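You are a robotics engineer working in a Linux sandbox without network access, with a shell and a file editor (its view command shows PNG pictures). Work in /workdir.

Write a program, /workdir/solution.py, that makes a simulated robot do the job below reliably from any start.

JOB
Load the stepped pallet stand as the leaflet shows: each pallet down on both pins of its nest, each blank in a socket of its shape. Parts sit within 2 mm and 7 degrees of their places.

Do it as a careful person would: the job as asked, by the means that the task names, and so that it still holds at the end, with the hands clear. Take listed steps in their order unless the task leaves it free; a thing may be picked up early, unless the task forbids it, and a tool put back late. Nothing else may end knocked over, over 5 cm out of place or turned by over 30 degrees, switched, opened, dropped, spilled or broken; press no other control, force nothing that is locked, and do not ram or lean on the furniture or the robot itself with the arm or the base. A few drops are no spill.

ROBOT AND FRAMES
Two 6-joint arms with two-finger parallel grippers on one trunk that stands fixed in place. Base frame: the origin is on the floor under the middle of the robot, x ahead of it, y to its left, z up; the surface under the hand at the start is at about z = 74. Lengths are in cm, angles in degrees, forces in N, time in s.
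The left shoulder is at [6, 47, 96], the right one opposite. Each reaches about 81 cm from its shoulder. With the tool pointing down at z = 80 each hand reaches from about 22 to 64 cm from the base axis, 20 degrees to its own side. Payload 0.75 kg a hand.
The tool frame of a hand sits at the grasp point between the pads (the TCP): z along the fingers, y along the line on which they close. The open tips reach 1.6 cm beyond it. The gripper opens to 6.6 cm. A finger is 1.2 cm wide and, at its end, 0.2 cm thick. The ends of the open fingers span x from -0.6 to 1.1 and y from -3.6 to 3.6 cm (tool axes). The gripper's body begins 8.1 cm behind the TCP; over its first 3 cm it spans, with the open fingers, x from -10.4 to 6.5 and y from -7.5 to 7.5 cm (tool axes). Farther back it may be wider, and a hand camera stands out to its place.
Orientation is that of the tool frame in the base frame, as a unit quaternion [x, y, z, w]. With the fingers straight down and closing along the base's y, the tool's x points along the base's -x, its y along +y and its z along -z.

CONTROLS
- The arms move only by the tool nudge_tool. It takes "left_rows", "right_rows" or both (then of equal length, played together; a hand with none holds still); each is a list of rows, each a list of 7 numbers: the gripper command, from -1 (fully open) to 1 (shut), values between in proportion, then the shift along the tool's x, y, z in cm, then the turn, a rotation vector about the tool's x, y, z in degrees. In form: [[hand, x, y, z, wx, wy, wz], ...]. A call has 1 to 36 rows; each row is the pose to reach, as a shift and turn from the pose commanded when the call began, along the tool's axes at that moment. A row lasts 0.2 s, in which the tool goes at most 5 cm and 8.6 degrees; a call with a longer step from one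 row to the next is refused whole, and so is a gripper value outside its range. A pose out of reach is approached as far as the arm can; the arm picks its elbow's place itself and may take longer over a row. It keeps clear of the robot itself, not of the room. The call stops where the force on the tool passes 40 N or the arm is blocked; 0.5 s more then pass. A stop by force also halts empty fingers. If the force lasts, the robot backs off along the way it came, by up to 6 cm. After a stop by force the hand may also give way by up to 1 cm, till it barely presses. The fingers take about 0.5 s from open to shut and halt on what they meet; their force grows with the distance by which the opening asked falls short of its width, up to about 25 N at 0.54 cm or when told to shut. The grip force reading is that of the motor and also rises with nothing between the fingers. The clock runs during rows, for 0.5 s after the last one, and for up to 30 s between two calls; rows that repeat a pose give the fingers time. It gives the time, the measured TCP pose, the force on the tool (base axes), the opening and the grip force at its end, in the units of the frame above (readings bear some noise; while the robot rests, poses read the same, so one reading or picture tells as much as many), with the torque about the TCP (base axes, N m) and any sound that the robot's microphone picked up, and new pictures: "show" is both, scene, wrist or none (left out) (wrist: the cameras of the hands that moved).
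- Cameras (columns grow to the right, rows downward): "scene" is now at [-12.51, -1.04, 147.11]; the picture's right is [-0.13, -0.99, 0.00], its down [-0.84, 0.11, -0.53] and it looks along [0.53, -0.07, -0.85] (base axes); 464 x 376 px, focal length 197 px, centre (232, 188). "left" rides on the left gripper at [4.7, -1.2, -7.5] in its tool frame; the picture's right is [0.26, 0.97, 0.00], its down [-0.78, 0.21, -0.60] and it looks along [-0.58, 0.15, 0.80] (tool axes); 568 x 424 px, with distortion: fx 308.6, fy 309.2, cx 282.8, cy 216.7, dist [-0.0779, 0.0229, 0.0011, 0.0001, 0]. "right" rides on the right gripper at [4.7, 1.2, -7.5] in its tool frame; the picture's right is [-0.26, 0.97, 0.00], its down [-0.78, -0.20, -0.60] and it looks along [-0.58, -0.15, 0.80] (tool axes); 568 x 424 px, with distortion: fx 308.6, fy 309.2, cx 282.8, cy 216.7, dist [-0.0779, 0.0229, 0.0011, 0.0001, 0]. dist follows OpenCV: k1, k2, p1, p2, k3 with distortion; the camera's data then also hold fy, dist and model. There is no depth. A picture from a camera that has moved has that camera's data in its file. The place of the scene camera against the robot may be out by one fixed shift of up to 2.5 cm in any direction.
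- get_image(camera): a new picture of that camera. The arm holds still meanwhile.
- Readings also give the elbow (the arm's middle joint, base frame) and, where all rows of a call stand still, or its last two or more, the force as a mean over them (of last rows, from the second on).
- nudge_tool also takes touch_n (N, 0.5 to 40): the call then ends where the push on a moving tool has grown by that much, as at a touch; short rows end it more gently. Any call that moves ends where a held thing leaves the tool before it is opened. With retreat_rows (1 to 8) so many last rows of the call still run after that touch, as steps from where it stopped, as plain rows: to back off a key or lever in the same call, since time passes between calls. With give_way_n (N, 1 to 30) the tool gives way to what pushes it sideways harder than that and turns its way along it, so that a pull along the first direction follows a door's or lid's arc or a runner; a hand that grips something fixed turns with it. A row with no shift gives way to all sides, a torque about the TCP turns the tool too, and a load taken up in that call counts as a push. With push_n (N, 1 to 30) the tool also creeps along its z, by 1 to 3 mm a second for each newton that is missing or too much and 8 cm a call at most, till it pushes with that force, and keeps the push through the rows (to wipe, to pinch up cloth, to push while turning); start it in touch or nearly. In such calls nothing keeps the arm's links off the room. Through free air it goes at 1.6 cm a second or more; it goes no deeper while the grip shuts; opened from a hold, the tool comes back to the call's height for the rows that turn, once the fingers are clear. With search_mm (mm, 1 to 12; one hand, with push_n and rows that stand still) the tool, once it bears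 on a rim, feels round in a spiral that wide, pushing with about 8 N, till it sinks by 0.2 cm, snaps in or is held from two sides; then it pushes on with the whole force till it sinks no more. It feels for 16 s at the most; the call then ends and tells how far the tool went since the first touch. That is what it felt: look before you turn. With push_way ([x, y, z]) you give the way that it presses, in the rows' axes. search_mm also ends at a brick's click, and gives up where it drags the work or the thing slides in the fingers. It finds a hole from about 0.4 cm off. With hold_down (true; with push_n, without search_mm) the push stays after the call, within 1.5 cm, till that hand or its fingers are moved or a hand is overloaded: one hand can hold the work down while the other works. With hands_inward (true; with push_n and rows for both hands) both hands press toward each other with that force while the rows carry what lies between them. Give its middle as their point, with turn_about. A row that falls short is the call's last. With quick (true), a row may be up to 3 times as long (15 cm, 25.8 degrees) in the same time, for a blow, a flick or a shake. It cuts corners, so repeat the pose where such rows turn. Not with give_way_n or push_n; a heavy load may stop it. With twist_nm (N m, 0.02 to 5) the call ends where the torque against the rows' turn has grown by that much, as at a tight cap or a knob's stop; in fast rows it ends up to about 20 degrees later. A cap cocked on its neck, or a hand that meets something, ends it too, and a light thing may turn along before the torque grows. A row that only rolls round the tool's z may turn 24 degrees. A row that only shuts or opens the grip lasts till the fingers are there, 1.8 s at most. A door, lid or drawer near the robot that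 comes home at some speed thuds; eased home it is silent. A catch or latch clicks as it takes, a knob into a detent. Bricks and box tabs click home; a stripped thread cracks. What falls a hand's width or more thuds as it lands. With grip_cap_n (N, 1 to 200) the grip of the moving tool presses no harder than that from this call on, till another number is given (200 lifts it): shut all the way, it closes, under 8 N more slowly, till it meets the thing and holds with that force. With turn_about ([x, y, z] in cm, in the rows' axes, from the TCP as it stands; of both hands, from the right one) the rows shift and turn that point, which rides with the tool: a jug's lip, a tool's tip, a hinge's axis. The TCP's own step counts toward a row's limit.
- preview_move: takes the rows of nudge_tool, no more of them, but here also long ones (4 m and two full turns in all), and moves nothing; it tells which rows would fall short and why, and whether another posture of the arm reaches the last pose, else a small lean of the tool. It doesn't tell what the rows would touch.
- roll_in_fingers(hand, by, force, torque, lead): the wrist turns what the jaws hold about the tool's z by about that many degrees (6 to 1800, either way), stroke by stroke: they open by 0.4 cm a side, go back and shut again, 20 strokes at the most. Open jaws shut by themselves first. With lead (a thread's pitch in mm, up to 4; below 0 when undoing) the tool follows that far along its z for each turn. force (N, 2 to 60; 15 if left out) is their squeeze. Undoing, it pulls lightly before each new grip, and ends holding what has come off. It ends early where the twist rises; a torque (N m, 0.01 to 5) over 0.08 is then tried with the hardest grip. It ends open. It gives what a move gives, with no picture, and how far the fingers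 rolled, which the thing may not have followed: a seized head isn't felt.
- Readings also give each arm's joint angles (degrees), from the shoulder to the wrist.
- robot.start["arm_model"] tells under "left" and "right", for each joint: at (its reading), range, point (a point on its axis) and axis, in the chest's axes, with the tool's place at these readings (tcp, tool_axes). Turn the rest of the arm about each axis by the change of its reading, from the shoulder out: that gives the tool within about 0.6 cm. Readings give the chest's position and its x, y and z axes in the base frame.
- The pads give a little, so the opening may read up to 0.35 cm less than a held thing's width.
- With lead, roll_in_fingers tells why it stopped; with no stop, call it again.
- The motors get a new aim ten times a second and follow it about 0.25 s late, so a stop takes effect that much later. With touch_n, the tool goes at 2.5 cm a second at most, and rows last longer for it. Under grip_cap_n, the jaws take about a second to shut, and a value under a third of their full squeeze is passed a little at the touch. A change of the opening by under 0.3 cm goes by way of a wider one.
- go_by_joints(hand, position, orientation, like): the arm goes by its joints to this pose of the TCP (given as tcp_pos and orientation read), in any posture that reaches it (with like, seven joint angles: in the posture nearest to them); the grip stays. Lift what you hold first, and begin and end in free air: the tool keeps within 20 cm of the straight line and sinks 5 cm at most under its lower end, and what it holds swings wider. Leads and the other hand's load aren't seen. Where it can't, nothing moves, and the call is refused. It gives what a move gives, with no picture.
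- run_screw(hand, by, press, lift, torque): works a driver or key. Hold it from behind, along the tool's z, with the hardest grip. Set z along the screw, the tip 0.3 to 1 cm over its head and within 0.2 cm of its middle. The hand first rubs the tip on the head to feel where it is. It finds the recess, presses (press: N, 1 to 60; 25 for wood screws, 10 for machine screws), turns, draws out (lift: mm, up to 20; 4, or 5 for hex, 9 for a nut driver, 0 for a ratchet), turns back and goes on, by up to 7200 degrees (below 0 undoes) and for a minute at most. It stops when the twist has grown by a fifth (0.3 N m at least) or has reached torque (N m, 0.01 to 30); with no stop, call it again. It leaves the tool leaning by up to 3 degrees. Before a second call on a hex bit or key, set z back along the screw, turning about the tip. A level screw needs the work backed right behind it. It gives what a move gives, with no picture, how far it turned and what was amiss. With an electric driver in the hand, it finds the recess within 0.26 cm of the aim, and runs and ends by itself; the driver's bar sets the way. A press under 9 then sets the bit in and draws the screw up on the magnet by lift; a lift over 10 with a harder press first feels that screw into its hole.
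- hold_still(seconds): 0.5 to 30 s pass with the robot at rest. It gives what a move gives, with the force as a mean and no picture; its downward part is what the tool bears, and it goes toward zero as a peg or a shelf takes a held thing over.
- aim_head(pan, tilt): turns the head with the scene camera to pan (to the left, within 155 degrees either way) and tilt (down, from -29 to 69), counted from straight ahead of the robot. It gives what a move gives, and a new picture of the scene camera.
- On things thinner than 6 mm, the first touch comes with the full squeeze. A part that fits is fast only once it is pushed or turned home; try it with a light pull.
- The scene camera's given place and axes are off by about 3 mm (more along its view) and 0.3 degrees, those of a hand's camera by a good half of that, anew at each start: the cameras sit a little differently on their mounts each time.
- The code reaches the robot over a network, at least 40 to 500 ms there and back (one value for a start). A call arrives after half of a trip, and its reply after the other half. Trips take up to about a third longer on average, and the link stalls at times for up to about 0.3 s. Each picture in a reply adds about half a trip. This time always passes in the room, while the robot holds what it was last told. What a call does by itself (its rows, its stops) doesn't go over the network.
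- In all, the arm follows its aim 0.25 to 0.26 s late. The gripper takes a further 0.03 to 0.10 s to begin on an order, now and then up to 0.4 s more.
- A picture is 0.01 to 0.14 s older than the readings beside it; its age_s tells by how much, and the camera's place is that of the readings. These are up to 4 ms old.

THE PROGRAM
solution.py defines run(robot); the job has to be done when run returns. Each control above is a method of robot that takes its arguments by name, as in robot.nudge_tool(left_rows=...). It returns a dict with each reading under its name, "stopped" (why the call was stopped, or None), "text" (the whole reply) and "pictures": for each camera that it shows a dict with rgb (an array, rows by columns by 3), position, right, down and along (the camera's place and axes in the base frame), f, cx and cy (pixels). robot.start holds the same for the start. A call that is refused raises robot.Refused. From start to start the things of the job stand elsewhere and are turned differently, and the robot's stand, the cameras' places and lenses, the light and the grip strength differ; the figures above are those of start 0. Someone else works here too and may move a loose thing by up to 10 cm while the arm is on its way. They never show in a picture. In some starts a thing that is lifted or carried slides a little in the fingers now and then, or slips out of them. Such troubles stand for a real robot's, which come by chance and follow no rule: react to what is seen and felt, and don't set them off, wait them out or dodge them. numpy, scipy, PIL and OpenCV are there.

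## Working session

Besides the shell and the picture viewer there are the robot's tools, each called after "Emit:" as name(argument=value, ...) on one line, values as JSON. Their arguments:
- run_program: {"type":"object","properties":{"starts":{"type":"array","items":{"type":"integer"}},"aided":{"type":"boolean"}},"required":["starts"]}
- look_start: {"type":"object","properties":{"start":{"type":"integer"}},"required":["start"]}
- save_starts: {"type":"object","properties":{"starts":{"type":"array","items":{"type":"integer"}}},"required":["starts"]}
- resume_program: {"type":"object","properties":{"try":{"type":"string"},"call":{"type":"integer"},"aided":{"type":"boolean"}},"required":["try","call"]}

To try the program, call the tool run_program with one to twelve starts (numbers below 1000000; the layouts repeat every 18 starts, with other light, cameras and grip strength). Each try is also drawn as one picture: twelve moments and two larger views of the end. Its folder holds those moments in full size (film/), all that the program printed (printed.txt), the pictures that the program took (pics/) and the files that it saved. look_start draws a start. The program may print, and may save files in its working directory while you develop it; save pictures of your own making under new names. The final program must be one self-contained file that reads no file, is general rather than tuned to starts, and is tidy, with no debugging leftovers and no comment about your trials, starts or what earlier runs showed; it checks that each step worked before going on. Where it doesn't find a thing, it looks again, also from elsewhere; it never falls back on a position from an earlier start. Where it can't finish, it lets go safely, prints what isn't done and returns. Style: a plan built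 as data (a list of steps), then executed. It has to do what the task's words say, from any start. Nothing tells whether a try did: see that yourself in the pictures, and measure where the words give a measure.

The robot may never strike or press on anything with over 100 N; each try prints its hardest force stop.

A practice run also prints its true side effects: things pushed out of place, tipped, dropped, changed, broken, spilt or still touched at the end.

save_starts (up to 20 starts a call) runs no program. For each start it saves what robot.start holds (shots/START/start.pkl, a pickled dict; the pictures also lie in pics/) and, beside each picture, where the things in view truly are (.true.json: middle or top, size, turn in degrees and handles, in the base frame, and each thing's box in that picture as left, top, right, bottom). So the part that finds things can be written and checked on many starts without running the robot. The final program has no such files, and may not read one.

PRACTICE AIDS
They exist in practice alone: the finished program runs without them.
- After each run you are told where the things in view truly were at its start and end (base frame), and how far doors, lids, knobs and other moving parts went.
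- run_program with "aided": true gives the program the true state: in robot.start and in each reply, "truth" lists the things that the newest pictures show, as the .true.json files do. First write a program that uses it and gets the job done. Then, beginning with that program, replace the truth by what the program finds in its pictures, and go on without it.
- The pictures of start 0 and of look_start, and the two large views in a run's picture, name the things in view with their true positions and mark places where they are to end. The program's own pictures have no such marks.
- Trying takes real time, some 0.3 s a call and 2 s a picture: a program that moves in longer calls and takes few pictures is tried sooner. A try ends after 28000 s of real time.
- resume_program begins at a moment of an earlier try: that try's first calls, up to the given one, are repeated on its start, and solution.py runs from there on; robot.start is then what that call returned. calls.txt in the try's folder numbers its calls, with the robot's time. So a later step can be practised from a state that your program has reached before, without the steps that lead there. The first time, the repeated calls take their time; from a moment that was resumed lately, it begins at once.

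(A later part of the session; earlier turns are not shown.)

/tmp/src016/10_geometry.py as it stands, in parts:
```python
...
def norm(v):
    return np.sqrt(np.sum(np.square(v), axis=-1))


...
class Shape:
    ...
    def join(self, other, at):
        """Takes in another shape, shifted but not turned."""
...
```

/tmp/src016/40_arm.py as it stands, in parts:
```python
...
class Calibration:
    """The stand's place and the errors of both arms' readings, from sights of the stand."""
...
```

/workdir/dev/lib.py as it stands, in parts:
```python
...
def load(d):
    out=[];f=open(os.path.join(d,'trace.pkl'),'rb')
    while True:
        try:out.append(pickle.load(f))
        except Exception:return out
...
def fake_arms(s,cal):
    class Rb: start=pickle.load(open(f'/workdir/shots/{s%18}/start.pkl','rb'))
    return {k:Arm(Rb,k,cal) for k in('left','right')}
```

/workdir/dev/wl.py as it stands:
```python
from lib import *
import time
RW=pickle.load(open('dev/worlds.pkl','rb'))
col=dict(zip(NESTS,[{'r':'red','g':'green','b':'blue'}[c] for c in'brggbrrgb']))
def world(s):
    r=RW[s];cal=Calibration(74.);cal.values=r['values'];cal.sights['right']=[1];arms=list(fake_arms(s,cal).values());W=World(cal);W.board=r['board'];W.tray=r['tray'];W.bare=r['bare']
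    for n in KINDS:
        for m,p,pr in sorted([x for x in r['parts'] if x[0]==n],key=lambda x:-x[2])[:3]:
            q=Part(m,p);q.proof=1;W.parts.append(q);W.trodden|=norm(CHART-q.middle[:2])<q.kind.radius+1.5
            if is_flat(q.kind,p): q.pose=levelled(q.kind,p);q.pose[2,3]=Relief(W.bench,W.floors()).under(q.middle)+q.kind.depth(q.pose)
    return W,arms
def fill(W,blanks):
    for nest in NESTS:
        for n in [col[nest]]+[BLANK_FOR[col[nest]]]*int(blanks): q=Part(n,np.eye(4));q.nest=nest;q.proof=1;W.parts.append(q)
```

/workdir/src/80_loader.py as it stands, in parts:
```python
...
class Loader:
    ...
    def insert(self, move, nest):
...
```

View /tmp/m.png

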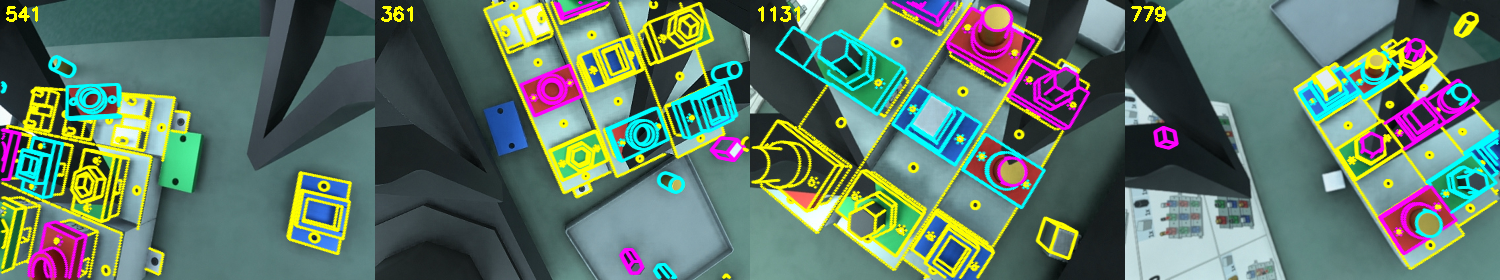

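```bash
cd /workdir; export OMP_NUM_THREADS=1 OPENBLAS_NUM_THREADS=1; python3 dev/show.py 017_start31 623,625,627,700 4 0.66 raw; python3 - <<'E'
import sys;sys.path.insert(0,'dev')
from lib import *
for k,e in load('runs/017_start31'):
    if k=='call' and e['n'] in (625,627,700): print(e['n'],[(t['centre'],t['tilt']) for t in e['reply'].get('truth') or [] if t['name'][:4]=='smal'])
    if k=='call' and e['n'] in (1134,1135): print(e['reply']['text'][:500])
    if k=='look' and e['n'] in (700,816,1131,1597,2034): print(e['n'],[(p[:3,3].round(1),round(pr,2)) for n,p,ne,pr in e['parts'] if n=='aluminium' and not ne])
E
grep -E "PICK al|LOST al" runs/017_start31/out.txt | tail -9 | cut -c1-100
```

```text
625 [([39.3, -61.8, 75.5], 90), ([45.7, -40.0, 86.5], 0)]
627 [([39.3, -61.8, 75.5], 90), ([45.7, -40.0, 86.5], 0)]
700 [([39.3, -61.8, 75.5], 90), ([45.7, -40.0, 86.5], 0)]
700 [(array([ 39.4, -61.6,  75.6]), np.float64(5.78)), (array([ 33.6, -48.7,  76.6]), np.float64(0.31))]
816 [(array([ 39.5, -61.7,  75.6]), np.float64(11.29))]
1131 [(array([ 48.6, -28.8,  86.6]), np.float64(0.01)), (array([ 19.6, -27. ,  75.7]), np.float64(0.28)), (array([81.6,  0.7, 75.8]), np.float64(0.02)), (array([78.5, 28.4, 75.5]), np.float64(0.02))]
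time: 2646.9
left_tcp_pos: [29.38, 53.54, 99.79]
left_orientation: [-0.019, 0.999, -0.02, -0.015]
left_wrist_force: [3.9, 1.7, -0.3]
left_moment: [-0.06, 0.04, 0.05]
left_gripper_width: 6.6
left_finger_force: 0.0
left_joint angles: [-17.1, -19.1, 0.0, 121.8, 1.8, 79.7, -15.2]
left_elbow: [1.9, 45.91, 126.21]
right_tcp_pos: [19.75, -27.04, 81.17]
right_orientation: [-0.062, 0.984, -0.028, -0.163]
right_wrist_force: [2.2, 1.5, 4.5]
right_moment: [-0.29, 0.21, 0.13]
right_gripper_width: 5.11
right_
time: 2649.1
left_tcp_pos: [29.39, 53.53, 99.81]
left_orientation: [-0.019, 0.999, -0.02, -0.015]
left_wrist_force: [4.6, 1.4, 1.3]
left_moment: [-0.07, 0.07, 0.0]
left_gripper_width: 6.6
left_finger_force: 0.1
left_joint angles: [-17.1, -19.2, 0.0, 121.8, 1.8, 79.7, -15.2]
left_elbow: [1.9, 45.91, 126.21]
right_tcp_pos: [19.61, -26.98, 85.15]
right_orientation: [-0.06, 0.985, -0.028, -0.158]
right_wrist_force: [-0.6, -0.1, -7.2]
right_moment: [0.29, -0.21, -0.09]
right_gripper_width: 5.11
right
1597 [(array([ 48.6, -28.8,  86.6]), np.float64(0.01)), (array([ 76.6, -51.2,  75.5]), np.float64(0.01))]
2034 [(array([ 48.6, -28.8,  86.6]), np.float64(0.01)), (array([ 76.6, -51.2,  75.5]), np.float64(0.01))]
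816 1911 PICK aluminium (1, 1) right [ 39.49 -61.71  75.63] cost 18.93 slop 0 width 3.00 opening 4.8
1131 2638 PICK aluminium (0, 0) right [ 19.58 -26.95  75.71] cost 14.64 slop 8 width 3.00 opening 5.
1135 2649 LOST aluminium [ 18.75 -26.43  75.63]
1351 3315 PICK aluminium (0, 0) right [ 19.24 -26.73  75.59] cost 14.58 slop 16 width 3.00 opening 5
1358 3333 LOST aluminium [ 18.75 -26.52  75.52]
1487 3733 LOST aluminium [81.72  0.83 75.82]
1699 4411 PICK aluminium (0, 0) right [ 19.14 -26.68  75.5 ] cost 25.01 slop 16 width 3.00 opening 5
1706 4430 LOST aluminium [ 18.75 -26.57  75.53]
1925 5054 LOST aluminium [81.55 32.52 76.17]
```

View /tmp/m.png

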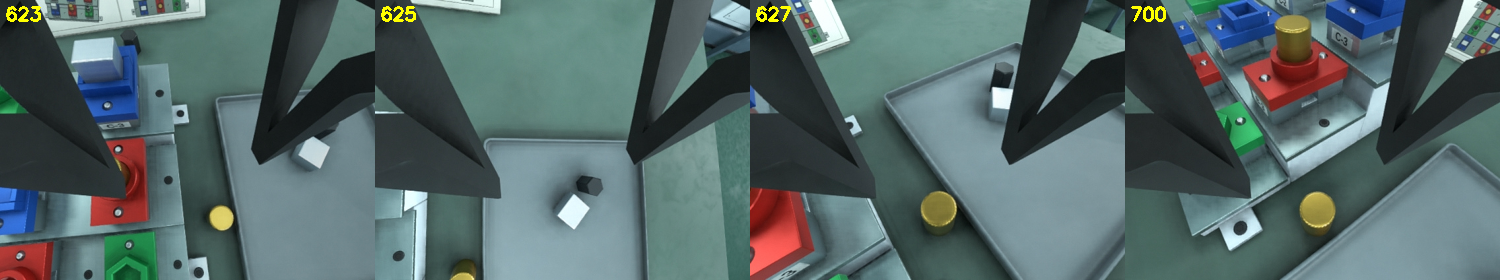

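```bash
cd /workdir; export OMP_NUM_THREADS=1 OPENBLAS_NUM_THREADS=1; grep -E "PICK al|LOST al|INJECTED al|stock" runs/017_start31/out.txt | head -8 | cut -c1-260; python3 - <<'E'
import sys;sys.path.insert(0,'dev')
from wl import *
print([(p[:2,3].round(1),round(pr,1)) for n,p,pr in RW[13]['parts'] if n=='aluminium'])
print(sorted((round(p[0,3],1),round(p[1,3]),s,n) for s in range(18) for n,p,pr in RW[s]['parts'] if pr>.3 and p[0,3]<24).__repr__().replace('np.float64',''))
last=None
for k,e in load('runs/017_start31'):
    if k=='look' and e['n']<830:
        cur=[(n[:2],round(float(pr),2)) for n,p,ne,pr in e['parts'] if not ne and norm(p[:2,3]-(33.4,-49))<2.5]
        key=[c for c in cur if c[0]=='al'],len(cur)
        if key!=last: print(e['n'],cur,end='; ');last=key
E
```

```text
33 96 stock ['st 1.8', 'st 1.6', 'br 0.9', 'al 1.2', 'br 1.1', 'bl 1.0', 'al 1.0', 're 0.9', 'bl 1.2', 'bl 1.1', 'gr 1.0', 're 0.9', 're 1.4', 'gr 0.8', 'gr 1.3', 'st 1.0', 'al 0.5', 'br 0.4', 'al 0.1'] 0.59
33 96 PICK aluminium None right [ 52.6  -32.46  75.92] cost 13.71 slop 0 width 3.00 opening 4.80 lean 9.91
322 575 PICK aluminium (2, 2) right [ 54.49 -66.27  76.01] cost 10.31 slop 0 width 2.20 opening 4.00 lean 0.65
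411 720 PICK aluminium (1, 1) right [ 56.02 -53.84  75.99] cost 10.37 slop 0 width 3.00 opening 4.80 lean 0.57
422 742 INJECTED aluminium [ 37.32 -30.25  96.56]
424 746 LOST aluminium [ 37.67 -30.09  87.51]
546 1100 PICK aluminium (1, 1) right [ 30.84 -70.72  76.17] cost 10.46 slop 0 width 2.20 opening 4.00 lean 0.98
555 1122 INJECTED aluminium [ 36.21 -64.85  84.98]
[(array([ 52.6, -32.4]), np.float64(2.0)), (array([ 54.7, -66. ]), np.float64(1.5)), (array([ 30.9, -70.7]), np.float64(1.3)), (array([62.8, 26.6]), np.float64(0.0))]
[((20.6), -30, 2, 'steel'), ((21.3), -48, 3, 'steel'), ((21.9), -2, 12, 'blue'), ((22.2), -9, 10, 'red'), ((22.3), -10, 6, 'red'), ((22.5), -76, 16, 'steel'), ((22.6), -11, 4, 'red'), ((22.9), -16, 1, 'green'), ((23.1), 1, 13, 'blue'), ((23.1), 8, 7, 'blue'), ((23.3), 2, 6, 'blue'), ((23.3), 6, 9, 'red')]
0 []; 18 [('br', 0.26)]; 523 [('br', 5.79), ('al', 0.28)]; 550 [('br', 0.3), ('al', 0.08)]; 611 [('br', 2.46), ('al', 0.32)]; 630 [('br', 3.55)]; 700 [('br', 7.53), ('al', 0.31)]; 703 [('br', 8.1)]; 
```

```bash
cd /workdir; export OMP_NUM_THREADS=1 OPENBLAS_NUM_THREADS=1; python3 - <<'E'
import sys;sys.path.insert(0,'dev')
from lib import *
for k,e in load('runs/017_start31'):
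    if k=='call' and 'out of reach' in e['reply'].get('text',''):
        r=e['reply'];print(e['n'],[l for l in r['text'].splitlines() if 'reach' in l],r['right_joint angles'],r['right_tcp_pos'],len(e['args']['right_rows']))
    if k=='move': last=e
a=fake_arms(0,Calibration(74.))['right'];print(a.linkage.low,a.linkage.high,a.linkage.crank)
E
python3 dev/show.py 017_start31 1349,1354,1356,1704 4 0.66
```

```text
1134 ["right hand out of reach, approached as far as the arm can: row 4 (row 4: the arm would meet the robot's body; short by 1.2 cm and 1.0 degrees)"] [46.9, 11.3, 0.0, 132.6, 13.1, 52.9, 30.2] [19.75, -27.04, 81.17] 7
1357 ["right hand out of reach, approached as far as the arm can: row 2 (row 2: the arm would meet the robot's body; short by 0.4 cm and 0.0 degrees)"] [47.9, 14.8, 0.0, 134.8, 15.4, 44.9, 30.3] [19.3, -26.66, 78.53] 6
1705 ["right hand out of reach, approached as far as the arm can: row 2 (row 2: the arm would meet the robot's body; short by 0.4 cm and 0.0 degrees)"] [47.5, 14.7, 0.0, 134.8, 15.0, 45.3, 30.0] [19.45, -26.9, 78.56] 5
[-175. -104.    2. -175. -105. -175.] [175.  70. 178. 175. 126. 175.] 11.229490305975517
```

View /tmp/m.png

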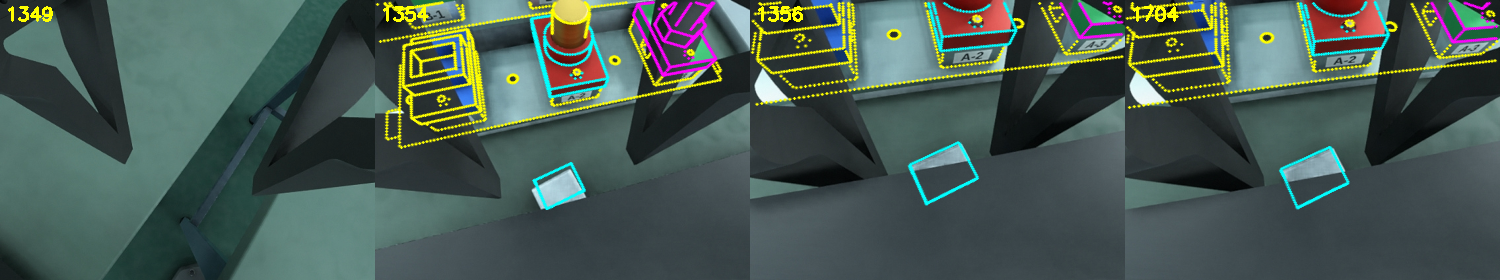

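```bash
cd /workdir; sed -n 1,80p src/10_geometry.py
```

```text
# ------------------------------------------------------------------ geometry

X, Y, Z = np.eye(3)


def norm(v):
    return np.sqrt(np.sum(np.square(v), axis=-1))


def unit(v):
    return v / np.maximum(norm(v), 1e-9)[..., None]


def wrap(angle, period=360.0):
    return (angle + period / 2) % period - period / 2


def pose(at=(0, 0, 0), turn=(0, 0, 0)):
    """A pose from a place and a rotation vector in degrees."""
    frame = np.eye(4)
    frame[:3, :3] = cv2.Rodrigues(np.radians(np.asarray(turn, float)))[0]
    frame[:3, 3] = at
    return frame


def turn_of(frame):
    return Rotation.from_matrix(frame[:3, :3]).as_rotvec(degrees=True)


def inverse(frame):
    back = np.eye(4)
    back[:3, :3] = frame[:3, :3].T
    back[:3, 3] = -frame[:3, 3] @ frame[:3, :3]
    return back


def carry(frame, points):
    return np.asarray(points) @ frame[:3, :3].T + frame[:3, 3]


def moved(frame, shift=(0, 0, 0), turn=(0, 0, 0)):
    """The frame shifted, and turned about its own origin, in the outer axes."""
    out = pose(turn=turn) @ frame
    out[:3, 3] = frame[:3, 3] + shift
    return out


def gap(start, end):
    """The shift and the turn with which moved() takes start to end."""
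    return end[:3, 3] - start[:3, 3], turn_of(end[:3, :3] @ start[:3, :3].T)


def yaw_of(frame):
    return np.degrees(np.arctan2(frame[1, 0], frame[0, 0]))


def tilt_of(frame):
    return np.degrees(np.arccos(np.clip(frame[2, 2], -1, 1)))


def rectangle(x0, x1, y0, y1):
    return np.array([[x0, y0], [x1, y0], [x1, y1], [x0, y1]], float)


def oblong(half_x, half_y):
    return rectangle(-half_x, half_x, -half_y, half_y)


def polygon(radius, corners, first=0.0):
    angles = np.radians(first + np.arange(corners) * 360 / corners)
    return radius * np.c_[np.cos(angles), np.sin(angles)]


def at_height(outline, z):
    return np.c_[outline, np.full(len(outline), float(z))]


class Shape:
    """A rigid thing: convex solids, and points along the edges that a camera sees, to within bevel."""
```

```bash
cd /workdir; python3 - <<'E'
import glob,numpy as np,collections
H=collections.defaultdict(list)
for f in sorted(glob.glob('runs/01[67]_*/out.txt')):
    L=[l.split() for l in open(f).read().splitlines()];o=[]
    for i,l in enumerate(L):
        if len(l)>3 and l[2]=='PICK': n=l[3]
        if len(l)>3 and l[2]=='hold':
            s=float(l[3]);nx=L[i+1]
            if nx[2]=='SLID': o.append(f'{l[0]}{n[:2]} S{s}>{nx[4]}');s=float(nx[4])
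            elif s<.5 or nx[2]=='slid?' and float(nx[4])>s+.08: o.append(f'{l[0]}{n[:2]} {s}?{nx[4]}')
            H[n].append(s)
    if o: print(f[5:16],'; '.join(o))
for n in H: print(n,len(H[n]),np.percentile(H[n],[1,5,50]))
E
cat dev/hold2.py | head -40
```

```text
016_start10 99re S0.1>0.67; 432st 0.7?0.80
016_start11 129gr S0.47>0.63; 400st S0.18>0.89
016_start14 345bl S0.23>0.46; 347bl S0.44>0.73; 373al 0.54?0.86; 476al 0.63?0.88
016_start3/ 64gr S0.44>0.73; 396st S0.48>0.83; 430st S0.73>0.90; 464st 0.76?0.86
016_start9/ 198re 0.27?0.41; 202re S0.32>0.71; 286gr S0.41>0.72
017_start18 288bl S0.19>0.79; 556al 0.72?0.81
017_start22 351bl 0.21?0.37; 353bl S0.24>0.39; 355bl S0.27>0.39; 357bl 0.32?0.55; 359bl 0.33?0.37; 361bl 0.35?0.56; 363bl 0.31?0.36; 370bl S0.4>0.66
017_start23 258bl S0.18>0.65; 416re S0.27>0.61; 434re 0.14?0.42
017_start26 137re 0.5?0.63; 800st S0.67>0.80
017_start29 474gr 0.2?0.30
017_start30 371al 0.67?0.89
017_start31 825al 0.44?0.53; 828al 0.76?0.90; 830al 0.73?0.89; 832al 0.73?0.90
017_start34 318al S0.24>0.85; 320al 0.74?0.89
017_start35 180bl 0.35?0.45; 182bl S0.34>0.68
blue 451 [0.35 0.59 0.68]
green 468 [0.6067 0.62   0.7   ]
red 434 [0.55 0.6  0.69]
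aluminium 343 [0.57  0.691 0.85 ]
steel 438 [0.7037 0.76   0.85  ]
brass 368 [0.7867 0.81   0.88  ]
from lib import *
R=pickle.load(open('/tmp/a.pkl','rb'))+pickle.load(open('/tmp/b.pkl','rb'))
for n in KINDS:
    Q=[r for r in R if r['name']==n];E=np.array([r['err'] for r in Q if 'err' in r]);print(n[:5],len(Q),'share',np.percentile([r['share'] for r in Q],[0,10,50]),'false',sum(r['false'] for r in Q),'refound',len(E),np.median(E,0),np.percentile(E,90,axis=0),(E[:,2]>4).mean().round(2))
```

```bash
cd /workdir && export OMP_NUM_THREADS=1 OPENBLAS_NUM_THREADS=1 && cat build.sh && ./build.sh | tail -5 && wc -l src/*.py solution.py && cat src/00_head.py src/10_geometry.py src/20_models.py
```

```text
#!/bin/sh
# usage: build.sh [extra files]  -> development build
cd /workdir; (cat src/00_head.py dev/tracer.py; for f in src/[1-9]*.py "$@"; do echo; echo; cat $f; done) > solution.py; python3 dev/lint.py solution.py
attr? suppress 2173
attr? query 1249
attr? format_exc 2188
attr? format_exc 1914
unused: ['terms', 'truth', 'yaw_of']
    15 src/00_head.py
   189 src/10_geometry.py
   196 src/20_models.py
   177 src/30_vision.py
    97 src/35_find.py
   296 src/40_arm.py
   124 src/45_room.py
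   206 src/50_parts.py
   210 src/55_world.py
   141 src/60_grasp.py
   185 src/70_scout.py
   268 src/80_loader.py
    42 src/90_run.py
  2192 solution.py
  4338 total
"""Loads the stepped pallet stand as its leaflet shows.

Lengths are in cm; a pose is a 4 x 4 matrix.  The arms' readings only bring a
hand near its work.  The last millimetres are steered by fitting models of the
held part and of its seat to one and the same picture of the hand's camera.
"""
import contextlib
import itertools
from collections import namedtuple

import cv2
import numpy as np
from scipy.optimize import least_squares
from scipy.spatial import ConvexHull, KDTree
from scipy.spatial.transform import Rotation
# ------------------------------------------------------------------ geometry

X, Y, Z = np.eye(3)


def norm(v):
    return np.sqrt(np.sum(np.square(v), axis=-1))


def unit(v):
    return v / np.maximum(norm(v), 1e-9)[..., None]


def wrap(angle, period=360.0):
    return (angle + period / 2) % period - period / 2


def pose(at=(0, 0, 0), turn=(0, 0, 0)):
    """A pose from a place and a rotation vector in degrees."""
    frame = np.eye(4)
    frame[:3, :3] = cv2.Rodrigues(np.radians(np.asarray(turn, float)))[0]
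    frame[:3, 3] = at
    return frame


def turn_of(frame):
    return Rotation.from_matrix(frame[:3, :3]).as_rotvec(degrees=True)


def inverse(frame):
    back = np.eye(4)
    back[:3, :3] = frame[:3, :3].T
    back[:3, 3] = -frame[:3, 3] @ frame[:3, :3]
    return back


def carry(frame, points):
    return np.asarray(points) @ frame[:3, :3].T + frame[:3, 3]


def moved(frame, shift=(0, 0, 0), turn=(0, 0, 0)):
    """The frame shifted, and turned about its own origin, in the outer axes."""
    out = pose(turn=turn) @ frame
    out[:3, 3] = frame[:3, 3] + shift
    return out


def gap(start, end):
    """The shift and the turn with which moved() takes start to end."""
    return end[:3, 3] - start[:3, 3], turn_of(end[:3, :3] @ start[:3, :3].T)


def yaw_of(frame):
    return np.degrees(np.arctan2(frame[1, 0], frame[0, 0]))


def tilt_of(frame):
    return np.degrees(np.arccos(np.clip(frame[2, 2], -1, 1)))


def rectangle(x0, x1, y0, y1):
    return np.array([[x0, y0], [x1, y0], [x1, y1], [x0, y1]], float)


def oblong(half_x, half_y):
    return rectangle(-half_x, half_x, -half_y, half_y)


def polygon(radius, corners, first=0.0):
    angles = np.radians(first + np.arange(corners) * 360 / corners)
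    return radius * np.c_[np.cos(angles), np.sin(angles)]


def at_height(outline, z):
    return np.c_[outline, np.full(len(outline), float(z))]


class Shape:
    """A rigid thing: convex solids, and points along the edges that a camera sees, to within bevel."""

    def __init__(self, spacing=0.2, bevel=0.0):
        self.spacing, self.bevel = spacing, bevel
        self.points, self.ways = np.zeros((0, 3)), np.zeros((0, 3))
        self.planes, self.firsts, self.corners = np.zeros((0, 4)), [], []
        self.barrels = []

    def solid(self, corners):
        faces = np.unique(ConvexHull(corners).equations.round(6), axis=0)
        self.firsts.append(len(self.planes))
        self.planes = np.vstack([self.planes, faces])
        self.corners.append(np.asarray(corners, float))
        return self

    def slab(self, outline, low, high):
        return self.solid(np.vstack([at_height(outline, low), at_height(outline, high)]))

    def _edge(self, points, ways):
        self.points = np.vstack([self.points, points])
        self.ways = np.vstack([self.ways, np.broadcast_to(ways, points.shape)])

    def line(self, a, b):
        count = max(1, int(norm(b - a) / self.spacing + 0.3137))
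        self._edge(a + np.outer((np.arange(count) + 0.5) / count, b - a), unit(b - a))

    def loop(self, outline, z):
        ring = at_height(outline, z)
        for a, b in zip(ring, np.roll(ring, 1, axis=0)):
            self.line(a, b)

    def uprights(self, outline, low, high):
        for a, b in zip(at_height(outline, low), at_height(outline, high)):
            self.line(a, b)

    def wall(self, outline, low, high):
        self.loop(outline, low)
        self.loop(outline, high)
        self.uprights(outline, low, high)

    def circle(self, centre, radius, count):
        spokes = at_height(polygon(1, count), 0)
        self._edge(np.asarray(centre) + radius * spokes, np.cross(Z, spokes))

    def barrel(self, centre, radius, low, high):
        """An upright cylinder, whose two outline edges depend on the viewpoint."""
        self.barrels.append((np.asarray(centre, float), radius, low, high))

    def join(self, other, at):
        """Takes in another shape, shifted but not turned."""
        self._edge(other.points + at, other.ways)
        self.firsts += [first + len(self.planes) for first in other.firsts]
        self.planes = np.vstack([self.planes, other.planes @ pose(-at)])
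        self.corners += [corners + at for corners in other.corners]
        for centre, radius, low, high in other.barrels:
            self.barrel(centre + at[:2], radius, low + at[2], high + at[2])
        return self

    def edges(self, eye):
        points, ways = [self.points], [self.ways]
        for centre, radius, low, high in self.barrels:
            to_eye = eye[:2] - centre
            if norm(to_eye) < 1.5 * radius:
                continue
            count = max(3, int((high - low) / self.spacing + 0.3137))
            heights = low + (np.arange(count) + 0.5) / count * (high - low)
            for side in (-1, 1):
                angle = np.arctan2(to_eye[1], to_eye[0]) + side * np.arccos(radius / norm(to_eye))
                foot = np.r_[centre + radius * np.array([np.cos(angle), np.sin(angle)]), 0]
                points.append(foot + np.outer(heights, Z))
                ways.append(np.tile(Z, (count, 1)))
        return np.vstack(points), np.vstack(ways)

    def hides(self, points, eye, grown=-0.02):
        """Which of the points have one of the solids between them and the eye."""
        if not len(points):
            return np.zeros(0, bool)
        planes = self.planes.astype(np.float32)
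        here = planes[:, :3] @ points.T.astype(np.float32) + planes[:, 3:] - np.float32(grown)
        there = (planes[:, :3] @ eye + planes[:, 3] - grown).astype(np.float32)[:, None]
        closing = here - there
        crossing = here / np.where(np.abs(closing) < 1e-6, np.float32(1e-6), closing)
        enter = np.maximum.reduceat(np.where(closing > -1e-6, crossing, 0), self.firsts)
        leave = np.minimum.reduceat(np.where(closing > -1e-6, 1, crossing), self.firsts)
        return (np.maximum(enter, 0) < np.minimum(leave, 1)).any(axis=0)

    def distance(self, points):
        """About how far each point lies outside the solids; below zero inside."""
        heights = self.planes[:, :3] @ points.T + self.planes[:, 3:]
        return np.maximum.reduceat(heights, self.firsts).min(axis=0)


class Contour(Shape):
    """A prism with rounded edges, of which only the outline against the room is used."""

    def __init__(self, core, half_height, rounding):
        super().__init__(0.1)
        ball = np.vstack([at_height(polygon(np.cos(angle), 24), np.sin(angle)) for angle in np.linspace(0, np.pi / 2, 6)])
        upper = (at_height(core, half_height - rounding)[:, None] + rounding * ball).reshape(-1, 3)
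        points = np.vstack([upper, -upper])
        self.hull = points[ConvexHull(points).vertices]
        self.slab(core, rounding - half_height, half_height - rounding)

    def edges(self, eye):
        links = self.hull - eye
        ring = self.hull[ConvexHull(links @ np.linalg.svd([eye])[2][1:].T / (links @ eye)[:, None]).vertices]
        ways = ring - np.roll(ring, 1, axis=0)
        ends = np.cumsum(norm(ways))
        marks = np.arange(0, ends[-1], self.spacing)
        side = np.searchsorted(ends, marks)
        return ring[side] - unit(ways[side]) * (ends[side] - marks)[:, None], unit(ways[side])
# ------------------------------------------------------------------ the things of the job

ROW_PITCH, ROW_RISE, COLUMN_PITCH, LOWEST_STEP = 8.2, 3.0, 10.0, 1.8
NEST_HEIGHT, PIN_OFFSET, PIN_HEIGHT = 1.8, 2.7, 1.4
PLATE, PALLET_HEIGHT, BLANK_HEIGHT = 1.2, 2.4, 3.4
NESTS = [(row, column) for row in range(3) for column in range(3)]


def nest_pose(row, column):
    """The top of a nest in the stand's frame: x up the steps, z up from the bench."""
    return pose(((row - 1) * ROW_PITCH, (1 - column) * COLUMN_PITCH,
                 LOWEST_STEP + row * ROW_RISE + NEST_HEIGHT))


SCREWS = np.array([((row - 1) * ROW_PITCH, y, LOWEST_STEP + row * ROW_RISE + 0.03)
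                   for row in range(3) for y in (14.1, 5, -5, -14.1)])


def stand_shape():
    shape = Shape(0.3)
    for screw in SCREWS:
        shape.circle(screw, 0.43, 20)
    for row in range(3):
        x, z = (row - 1) * ROW_PITCH, LOWEST_STEP + row * ROW_RISE
        tread = rectangle(x - 4.28, x + (3.78 if row == 2 else 4.4), -15.19, 15.19)
        shape.slab(tread, 0, z).loop(tread, z)
    for x, y in itertools.product((-9.5, 9.5), (-15.8, 15.8)):
        lug = oblong(1.4, 1.4) + (x, y)
        shape.slab(lug, 0, 0.6).loop(lug, 0.6)
    for nest in NESTS:
        *middle, top = nest_pose(*nest)[:3, 3]
        foot, floor = top - NEST_HEIGHT, top - 1.22
        block, groove = oblong(3.48, 2.09) + middle, oblong(0.81, 2.09) + middle
        shape.slab(block, foot, floor).loop(block, foot)
        shape.uprights(block, foot, top)
        shape.loop(groove, floor)
        shape.uprights(groove, floor, top)
        for end in (-1, 1):
            pad = rectangle(end * 0.81, end * 3.48, -2.09, 2.09) + middle
            pin = np.add(middle, (end * PIN_OFFSET, 0))
            shape.slab(pad, foot, top - 0.02).loop(pad, top - 0.02)
            shape.slab(polygon(0.39, 6) + pin, top, top + 1.1).barrel(pin, 0.39, top, top + 0.9)
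            shape.circle((*pin, top), 0.39, 12)
            shape.circle((*pin, top + PIN_HEIGHT), 0.23, 8)
    return shape


def pallet_shape(outer, inner):
    """A plate with two holes and a socket; x runs through the holes."""
    shape = Shape(0.15)
    plate, top = PLATE - 0.04, PALLET_HEIGHT - 0.05
    shape.slab(oblong(3.59, 2.29), 0.02, plate).wall(oblong(3.59, 2.29), 0.02, plate)
    for end, z in itertools.product((-1, 1), (0.02, plate)):
        shape.circle((end * PIN_OFFSET, 0, z), 0.425, 24)
    for k in range(len(outer)):
        shape.slab(np.array([outer[k - 1], outer[k], inner[k], inner[k - 1]]), plate - 0.1, top)
    if len(outer) > 6:
        for radius, z in itertools.product((norm(outer[0]), norm(inner[0] + inner[1]) / 2), (plate, top)):
            shape.circle((0, 0, z), radius, 60)
        shape.barrel((0, 0), norm(outer[0]), plate, top)
    else:
        shape.wall(outer, plate, top)
        shape.wall(inner, plate, top)
    return shape


def blank_shape(outline):
    """A prism with bevelled ends; its origin is its middle."""
    shape, end = Shape(0.12, 0.07), BLANK_HEIGHT / 2 - 0.05
    rim = outline * (1 - 0.04 / norm(outline))[:, None]
    shape.slab(rim, -end, end)
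    if len(outline) > 6:
        for z in (-end, end):
            shape.circle((0, 0, z), norm(rim[0]), 60)
        shape.barrel((0, 0), norm(outline[0]), 0.05 - end, end - 0.05)
    else:
        for z in (-end, end):
            shape.loop(rim, z)
        shape.uprights(outline, 0.05 - end, end - 0.05)
    return shape


class Kind:
    """One sort of part.

    holds are the ways to pinch its sides: the bearing of the closing line, the width, the lowest and
    highest level that the fingertips may use, and a cost.  rests are the tilts at which it stays put.
    """

    def __init__(self, name, shape, turns, holds, rests, contour=None):
        self.name, self.shape, self.contour, self.holds = name, shape, contour or shape, holds
        corners = np.vstack(shape.corners)
        self.corners = corners[ConvexHull(corners).vertices]
        self.middle = (corners.min(axis=0) + corners.max(axis=0)) / 2
        self.radius = norm(corners - self.middle).max()
        self.is_blank = norm(self.middle) < 0.1
        self.twins = np.array([pose(turn=360 / turns * k * Z) @ pose(turn=180 * flip * X)
                               for flip in range(1 + self.is_blank) for k in range(turns)])
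        self.rests = [pose(turn=tilt) for tilt in ((0, 0, 0), *rests)]
        self.is_round = turns > 6

    def depth(self, frame):
        """How far its lowest point lies under its origin."""
        return -(self.corners @ frame[2, :3]).min() + (0.05 if self.is_blank else 0.02) * abs(frame[2, 2])

    def nearest_twin(self, frame, like):
        """Of the poses that look the same as frame, the one that is turned most like another."""
        twins = frame @ self.twins
        twin = twins[np.einsum("nij,ij->n", twins[:, :3, :3], like[:3, :3]).argmax()]
        return twin @ pose(turn=turn_of(inverse(twin) @ like) * Z) if self.is_round else twin


STAND = stand_shape()
TOPPLED = ((90, 0, 0), (0, 90, 0), (180, 0, 0))
BY_PLATE = (90, 4.6, 0, PLATE, 0)
ON_BOSS, OVER_SOCKET = (PLATE, PALLET_HEIGHT, 3), (-0.2, BLANK_HEIGHT / 2)
KINDS = {
    "red": Kind("red pallet", pallet_shape(polygon(1.83, 16), polygon(1.3, 16)), 2,
                [BY_PLATE] + [(bearing, 3.66, *ON_BOSS) for bearing in range(0, 180, 30)], TOPPLED),
    "green": Kind("green pallet", pallet_shape(polygon(1.94, 6), polygon(1.32, 6)), 2,
                  [BY_PLATE] + [(bearing, 3.36, *ON_BOSS) for bearing in (30, 90, 150)], TOPPLED),
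    "blue": Kind("blue pallet", pallet_shape(oblong(1.79, 2.07), oblong(1.16, 1.55)), 2,
                 [BY_PLATE, (0, 3.58, *ON_BOSS), (90, 4.14, *ON_BOSS)], TOPPLED),
    "brass": Kind("round blank", blank_shape(polygon(1.25, 24)), 24, [(90, 2.5, *OVER_SOCKET, 0)], TOPPLED[:1],
                  Contour(polygon(1.1, 48), BLANK_HEIGHT / 2, 0.15)),
    "steel": Kind("hexagon blank", blank_shape(polygon(1.27, 6)), 6,
                  [(90, 2.2, *OVER_SOCKET, 0), (0, 2.54, *OVER_SOCKET, 6)], TOPPLED[:1],
                  Contour(polygon(1.145, 6), BLANK_HEIGHT / 2, 0.1)),
    "aluminium": Kind("aluminium block", blank_shape(oblong(1.1, 1.5)), 2,
                      [(0, 2.2, *OVER_SOCKET, 0), (90, 3.0, *OVER_SOCKET, 0)], TOPPLED[:2],
                      Contour(oblong(0.95, 1.35), BLANK_HEIGHT / 2, 0.15))}
BLANK_FOR = {"red": "brass", "green": "steel", "blue": "aluminium"}

# The leaflet's board stands on the bench with x to its right; on its face, y runs upward.
BOARD_WIDTH, BOARD_HEIGHT = 42.5, 30.2
BOARD_FACE = pose((-BOARD_WIDTH / 2, 0, -0.4), 61 * X)
PLAN_MIDDLE, PLAN_PITCH = np.array([34.8, 4.7]), np.array([2.95, 2.42])


def plan_spot(row, column):
    """Where on the face the leaflet's view from above draws a nest."""
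    return np.r_[PLAN_MIDDLE + PLAN_PITCH * (column - 1, row - 1), 0]


def board_shape():
    shape, face = Shape(0.5), rectangle(0, BOARD_WIDTH, 0, BOARD_HEIGHT)
    shape.solid(carry(BOARD_FACE, np.vstack([at_height(face, -0.4), at_height(face, 0)])))
    for outline in [face] + [oblong(0.66, 1.05) + plan_spot(*nest)[:2] for nest in NESTS]:
        ring = carry(BOARD_FACE, at_height(outline, 0))
        for a, b in zip(ring, np.roll(ring, 1, axis=0)):
            shape.line(a, b)
    return shape


BOARD = board_shape()

TRAY_HALF, TRAY_RIM, TRAY_FLOOR = np.array([12.5, 11.5]), 1.6, 0.4


def tray_shape():
    shape, outer, inner = Shape(0.5), oblong(*TRAY_HALF), oblong(*TRAY_HALF - 0.5)
    for k in range(4):
        shape.slab(np.array([outer[k - 1], outer[k], inner[k], inner[k - 1]]), 0, TRAY_RIM)
    shape.loop(oblong(*TRAY_HALF - 0.2), TRAY_RIM)
    return shape


TRAY = tray_shape()

# A finger's corners: along the tool's x, outward from its gripping face, along the tool's z.
TIP = np.array([0.35, 0, 1.58])
BLADE = np.array([[0.86, 0, 1.6], [-0.12, 0, 1.6], [0.82, 0.25, 1.6], [-0.12, 0.25, 1.6],
                  [-2.94, 0.77, -6], [-2.94, 3.7, -6], [2.1, 3.25, -5], [2.1, 0.66, -4.4]])
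KNUCKLE = np.array([(x, y, z) for y in (0.66, 3.9) for x, z in (
    (-2.94, -6), (-2.94, -8.1), (1.5, -8.1), (2.55, -5.6), (2.76, -5.0), (2.65, -4.6), (1.9, -4.0))])


def on_finger(points, side, opening):
    return (np.asarray(points) + opening / 2 * Y) * (1, side, 1)


def fingers_shape(opening):
    shape = Shape(0.1)
    for side in (-1, 1):
        shape.solid(on_finger(BLADE, side, opening)).solid(on_finger(KNUCKLE, side, opening))
    return shape


def finger_outlines(opening):
    """Only the fingers' edges that stand out against the room."""
    shape = Shape(0.1).slab(oblong(1, 1), -21, -20)
    for side in (-1, 1):
        for ends in (((0.7, 0, 1.58), (0.04, 0, 1.58)), ((-0.228, 0.014, 1.3), (-2.194, 0.565, -4)),
                     ((0.87, 0.372, 1.3), (1.515, 1.866, -2))):
            shape.line(*on_finger(ends, side, opening))
    return shape
```

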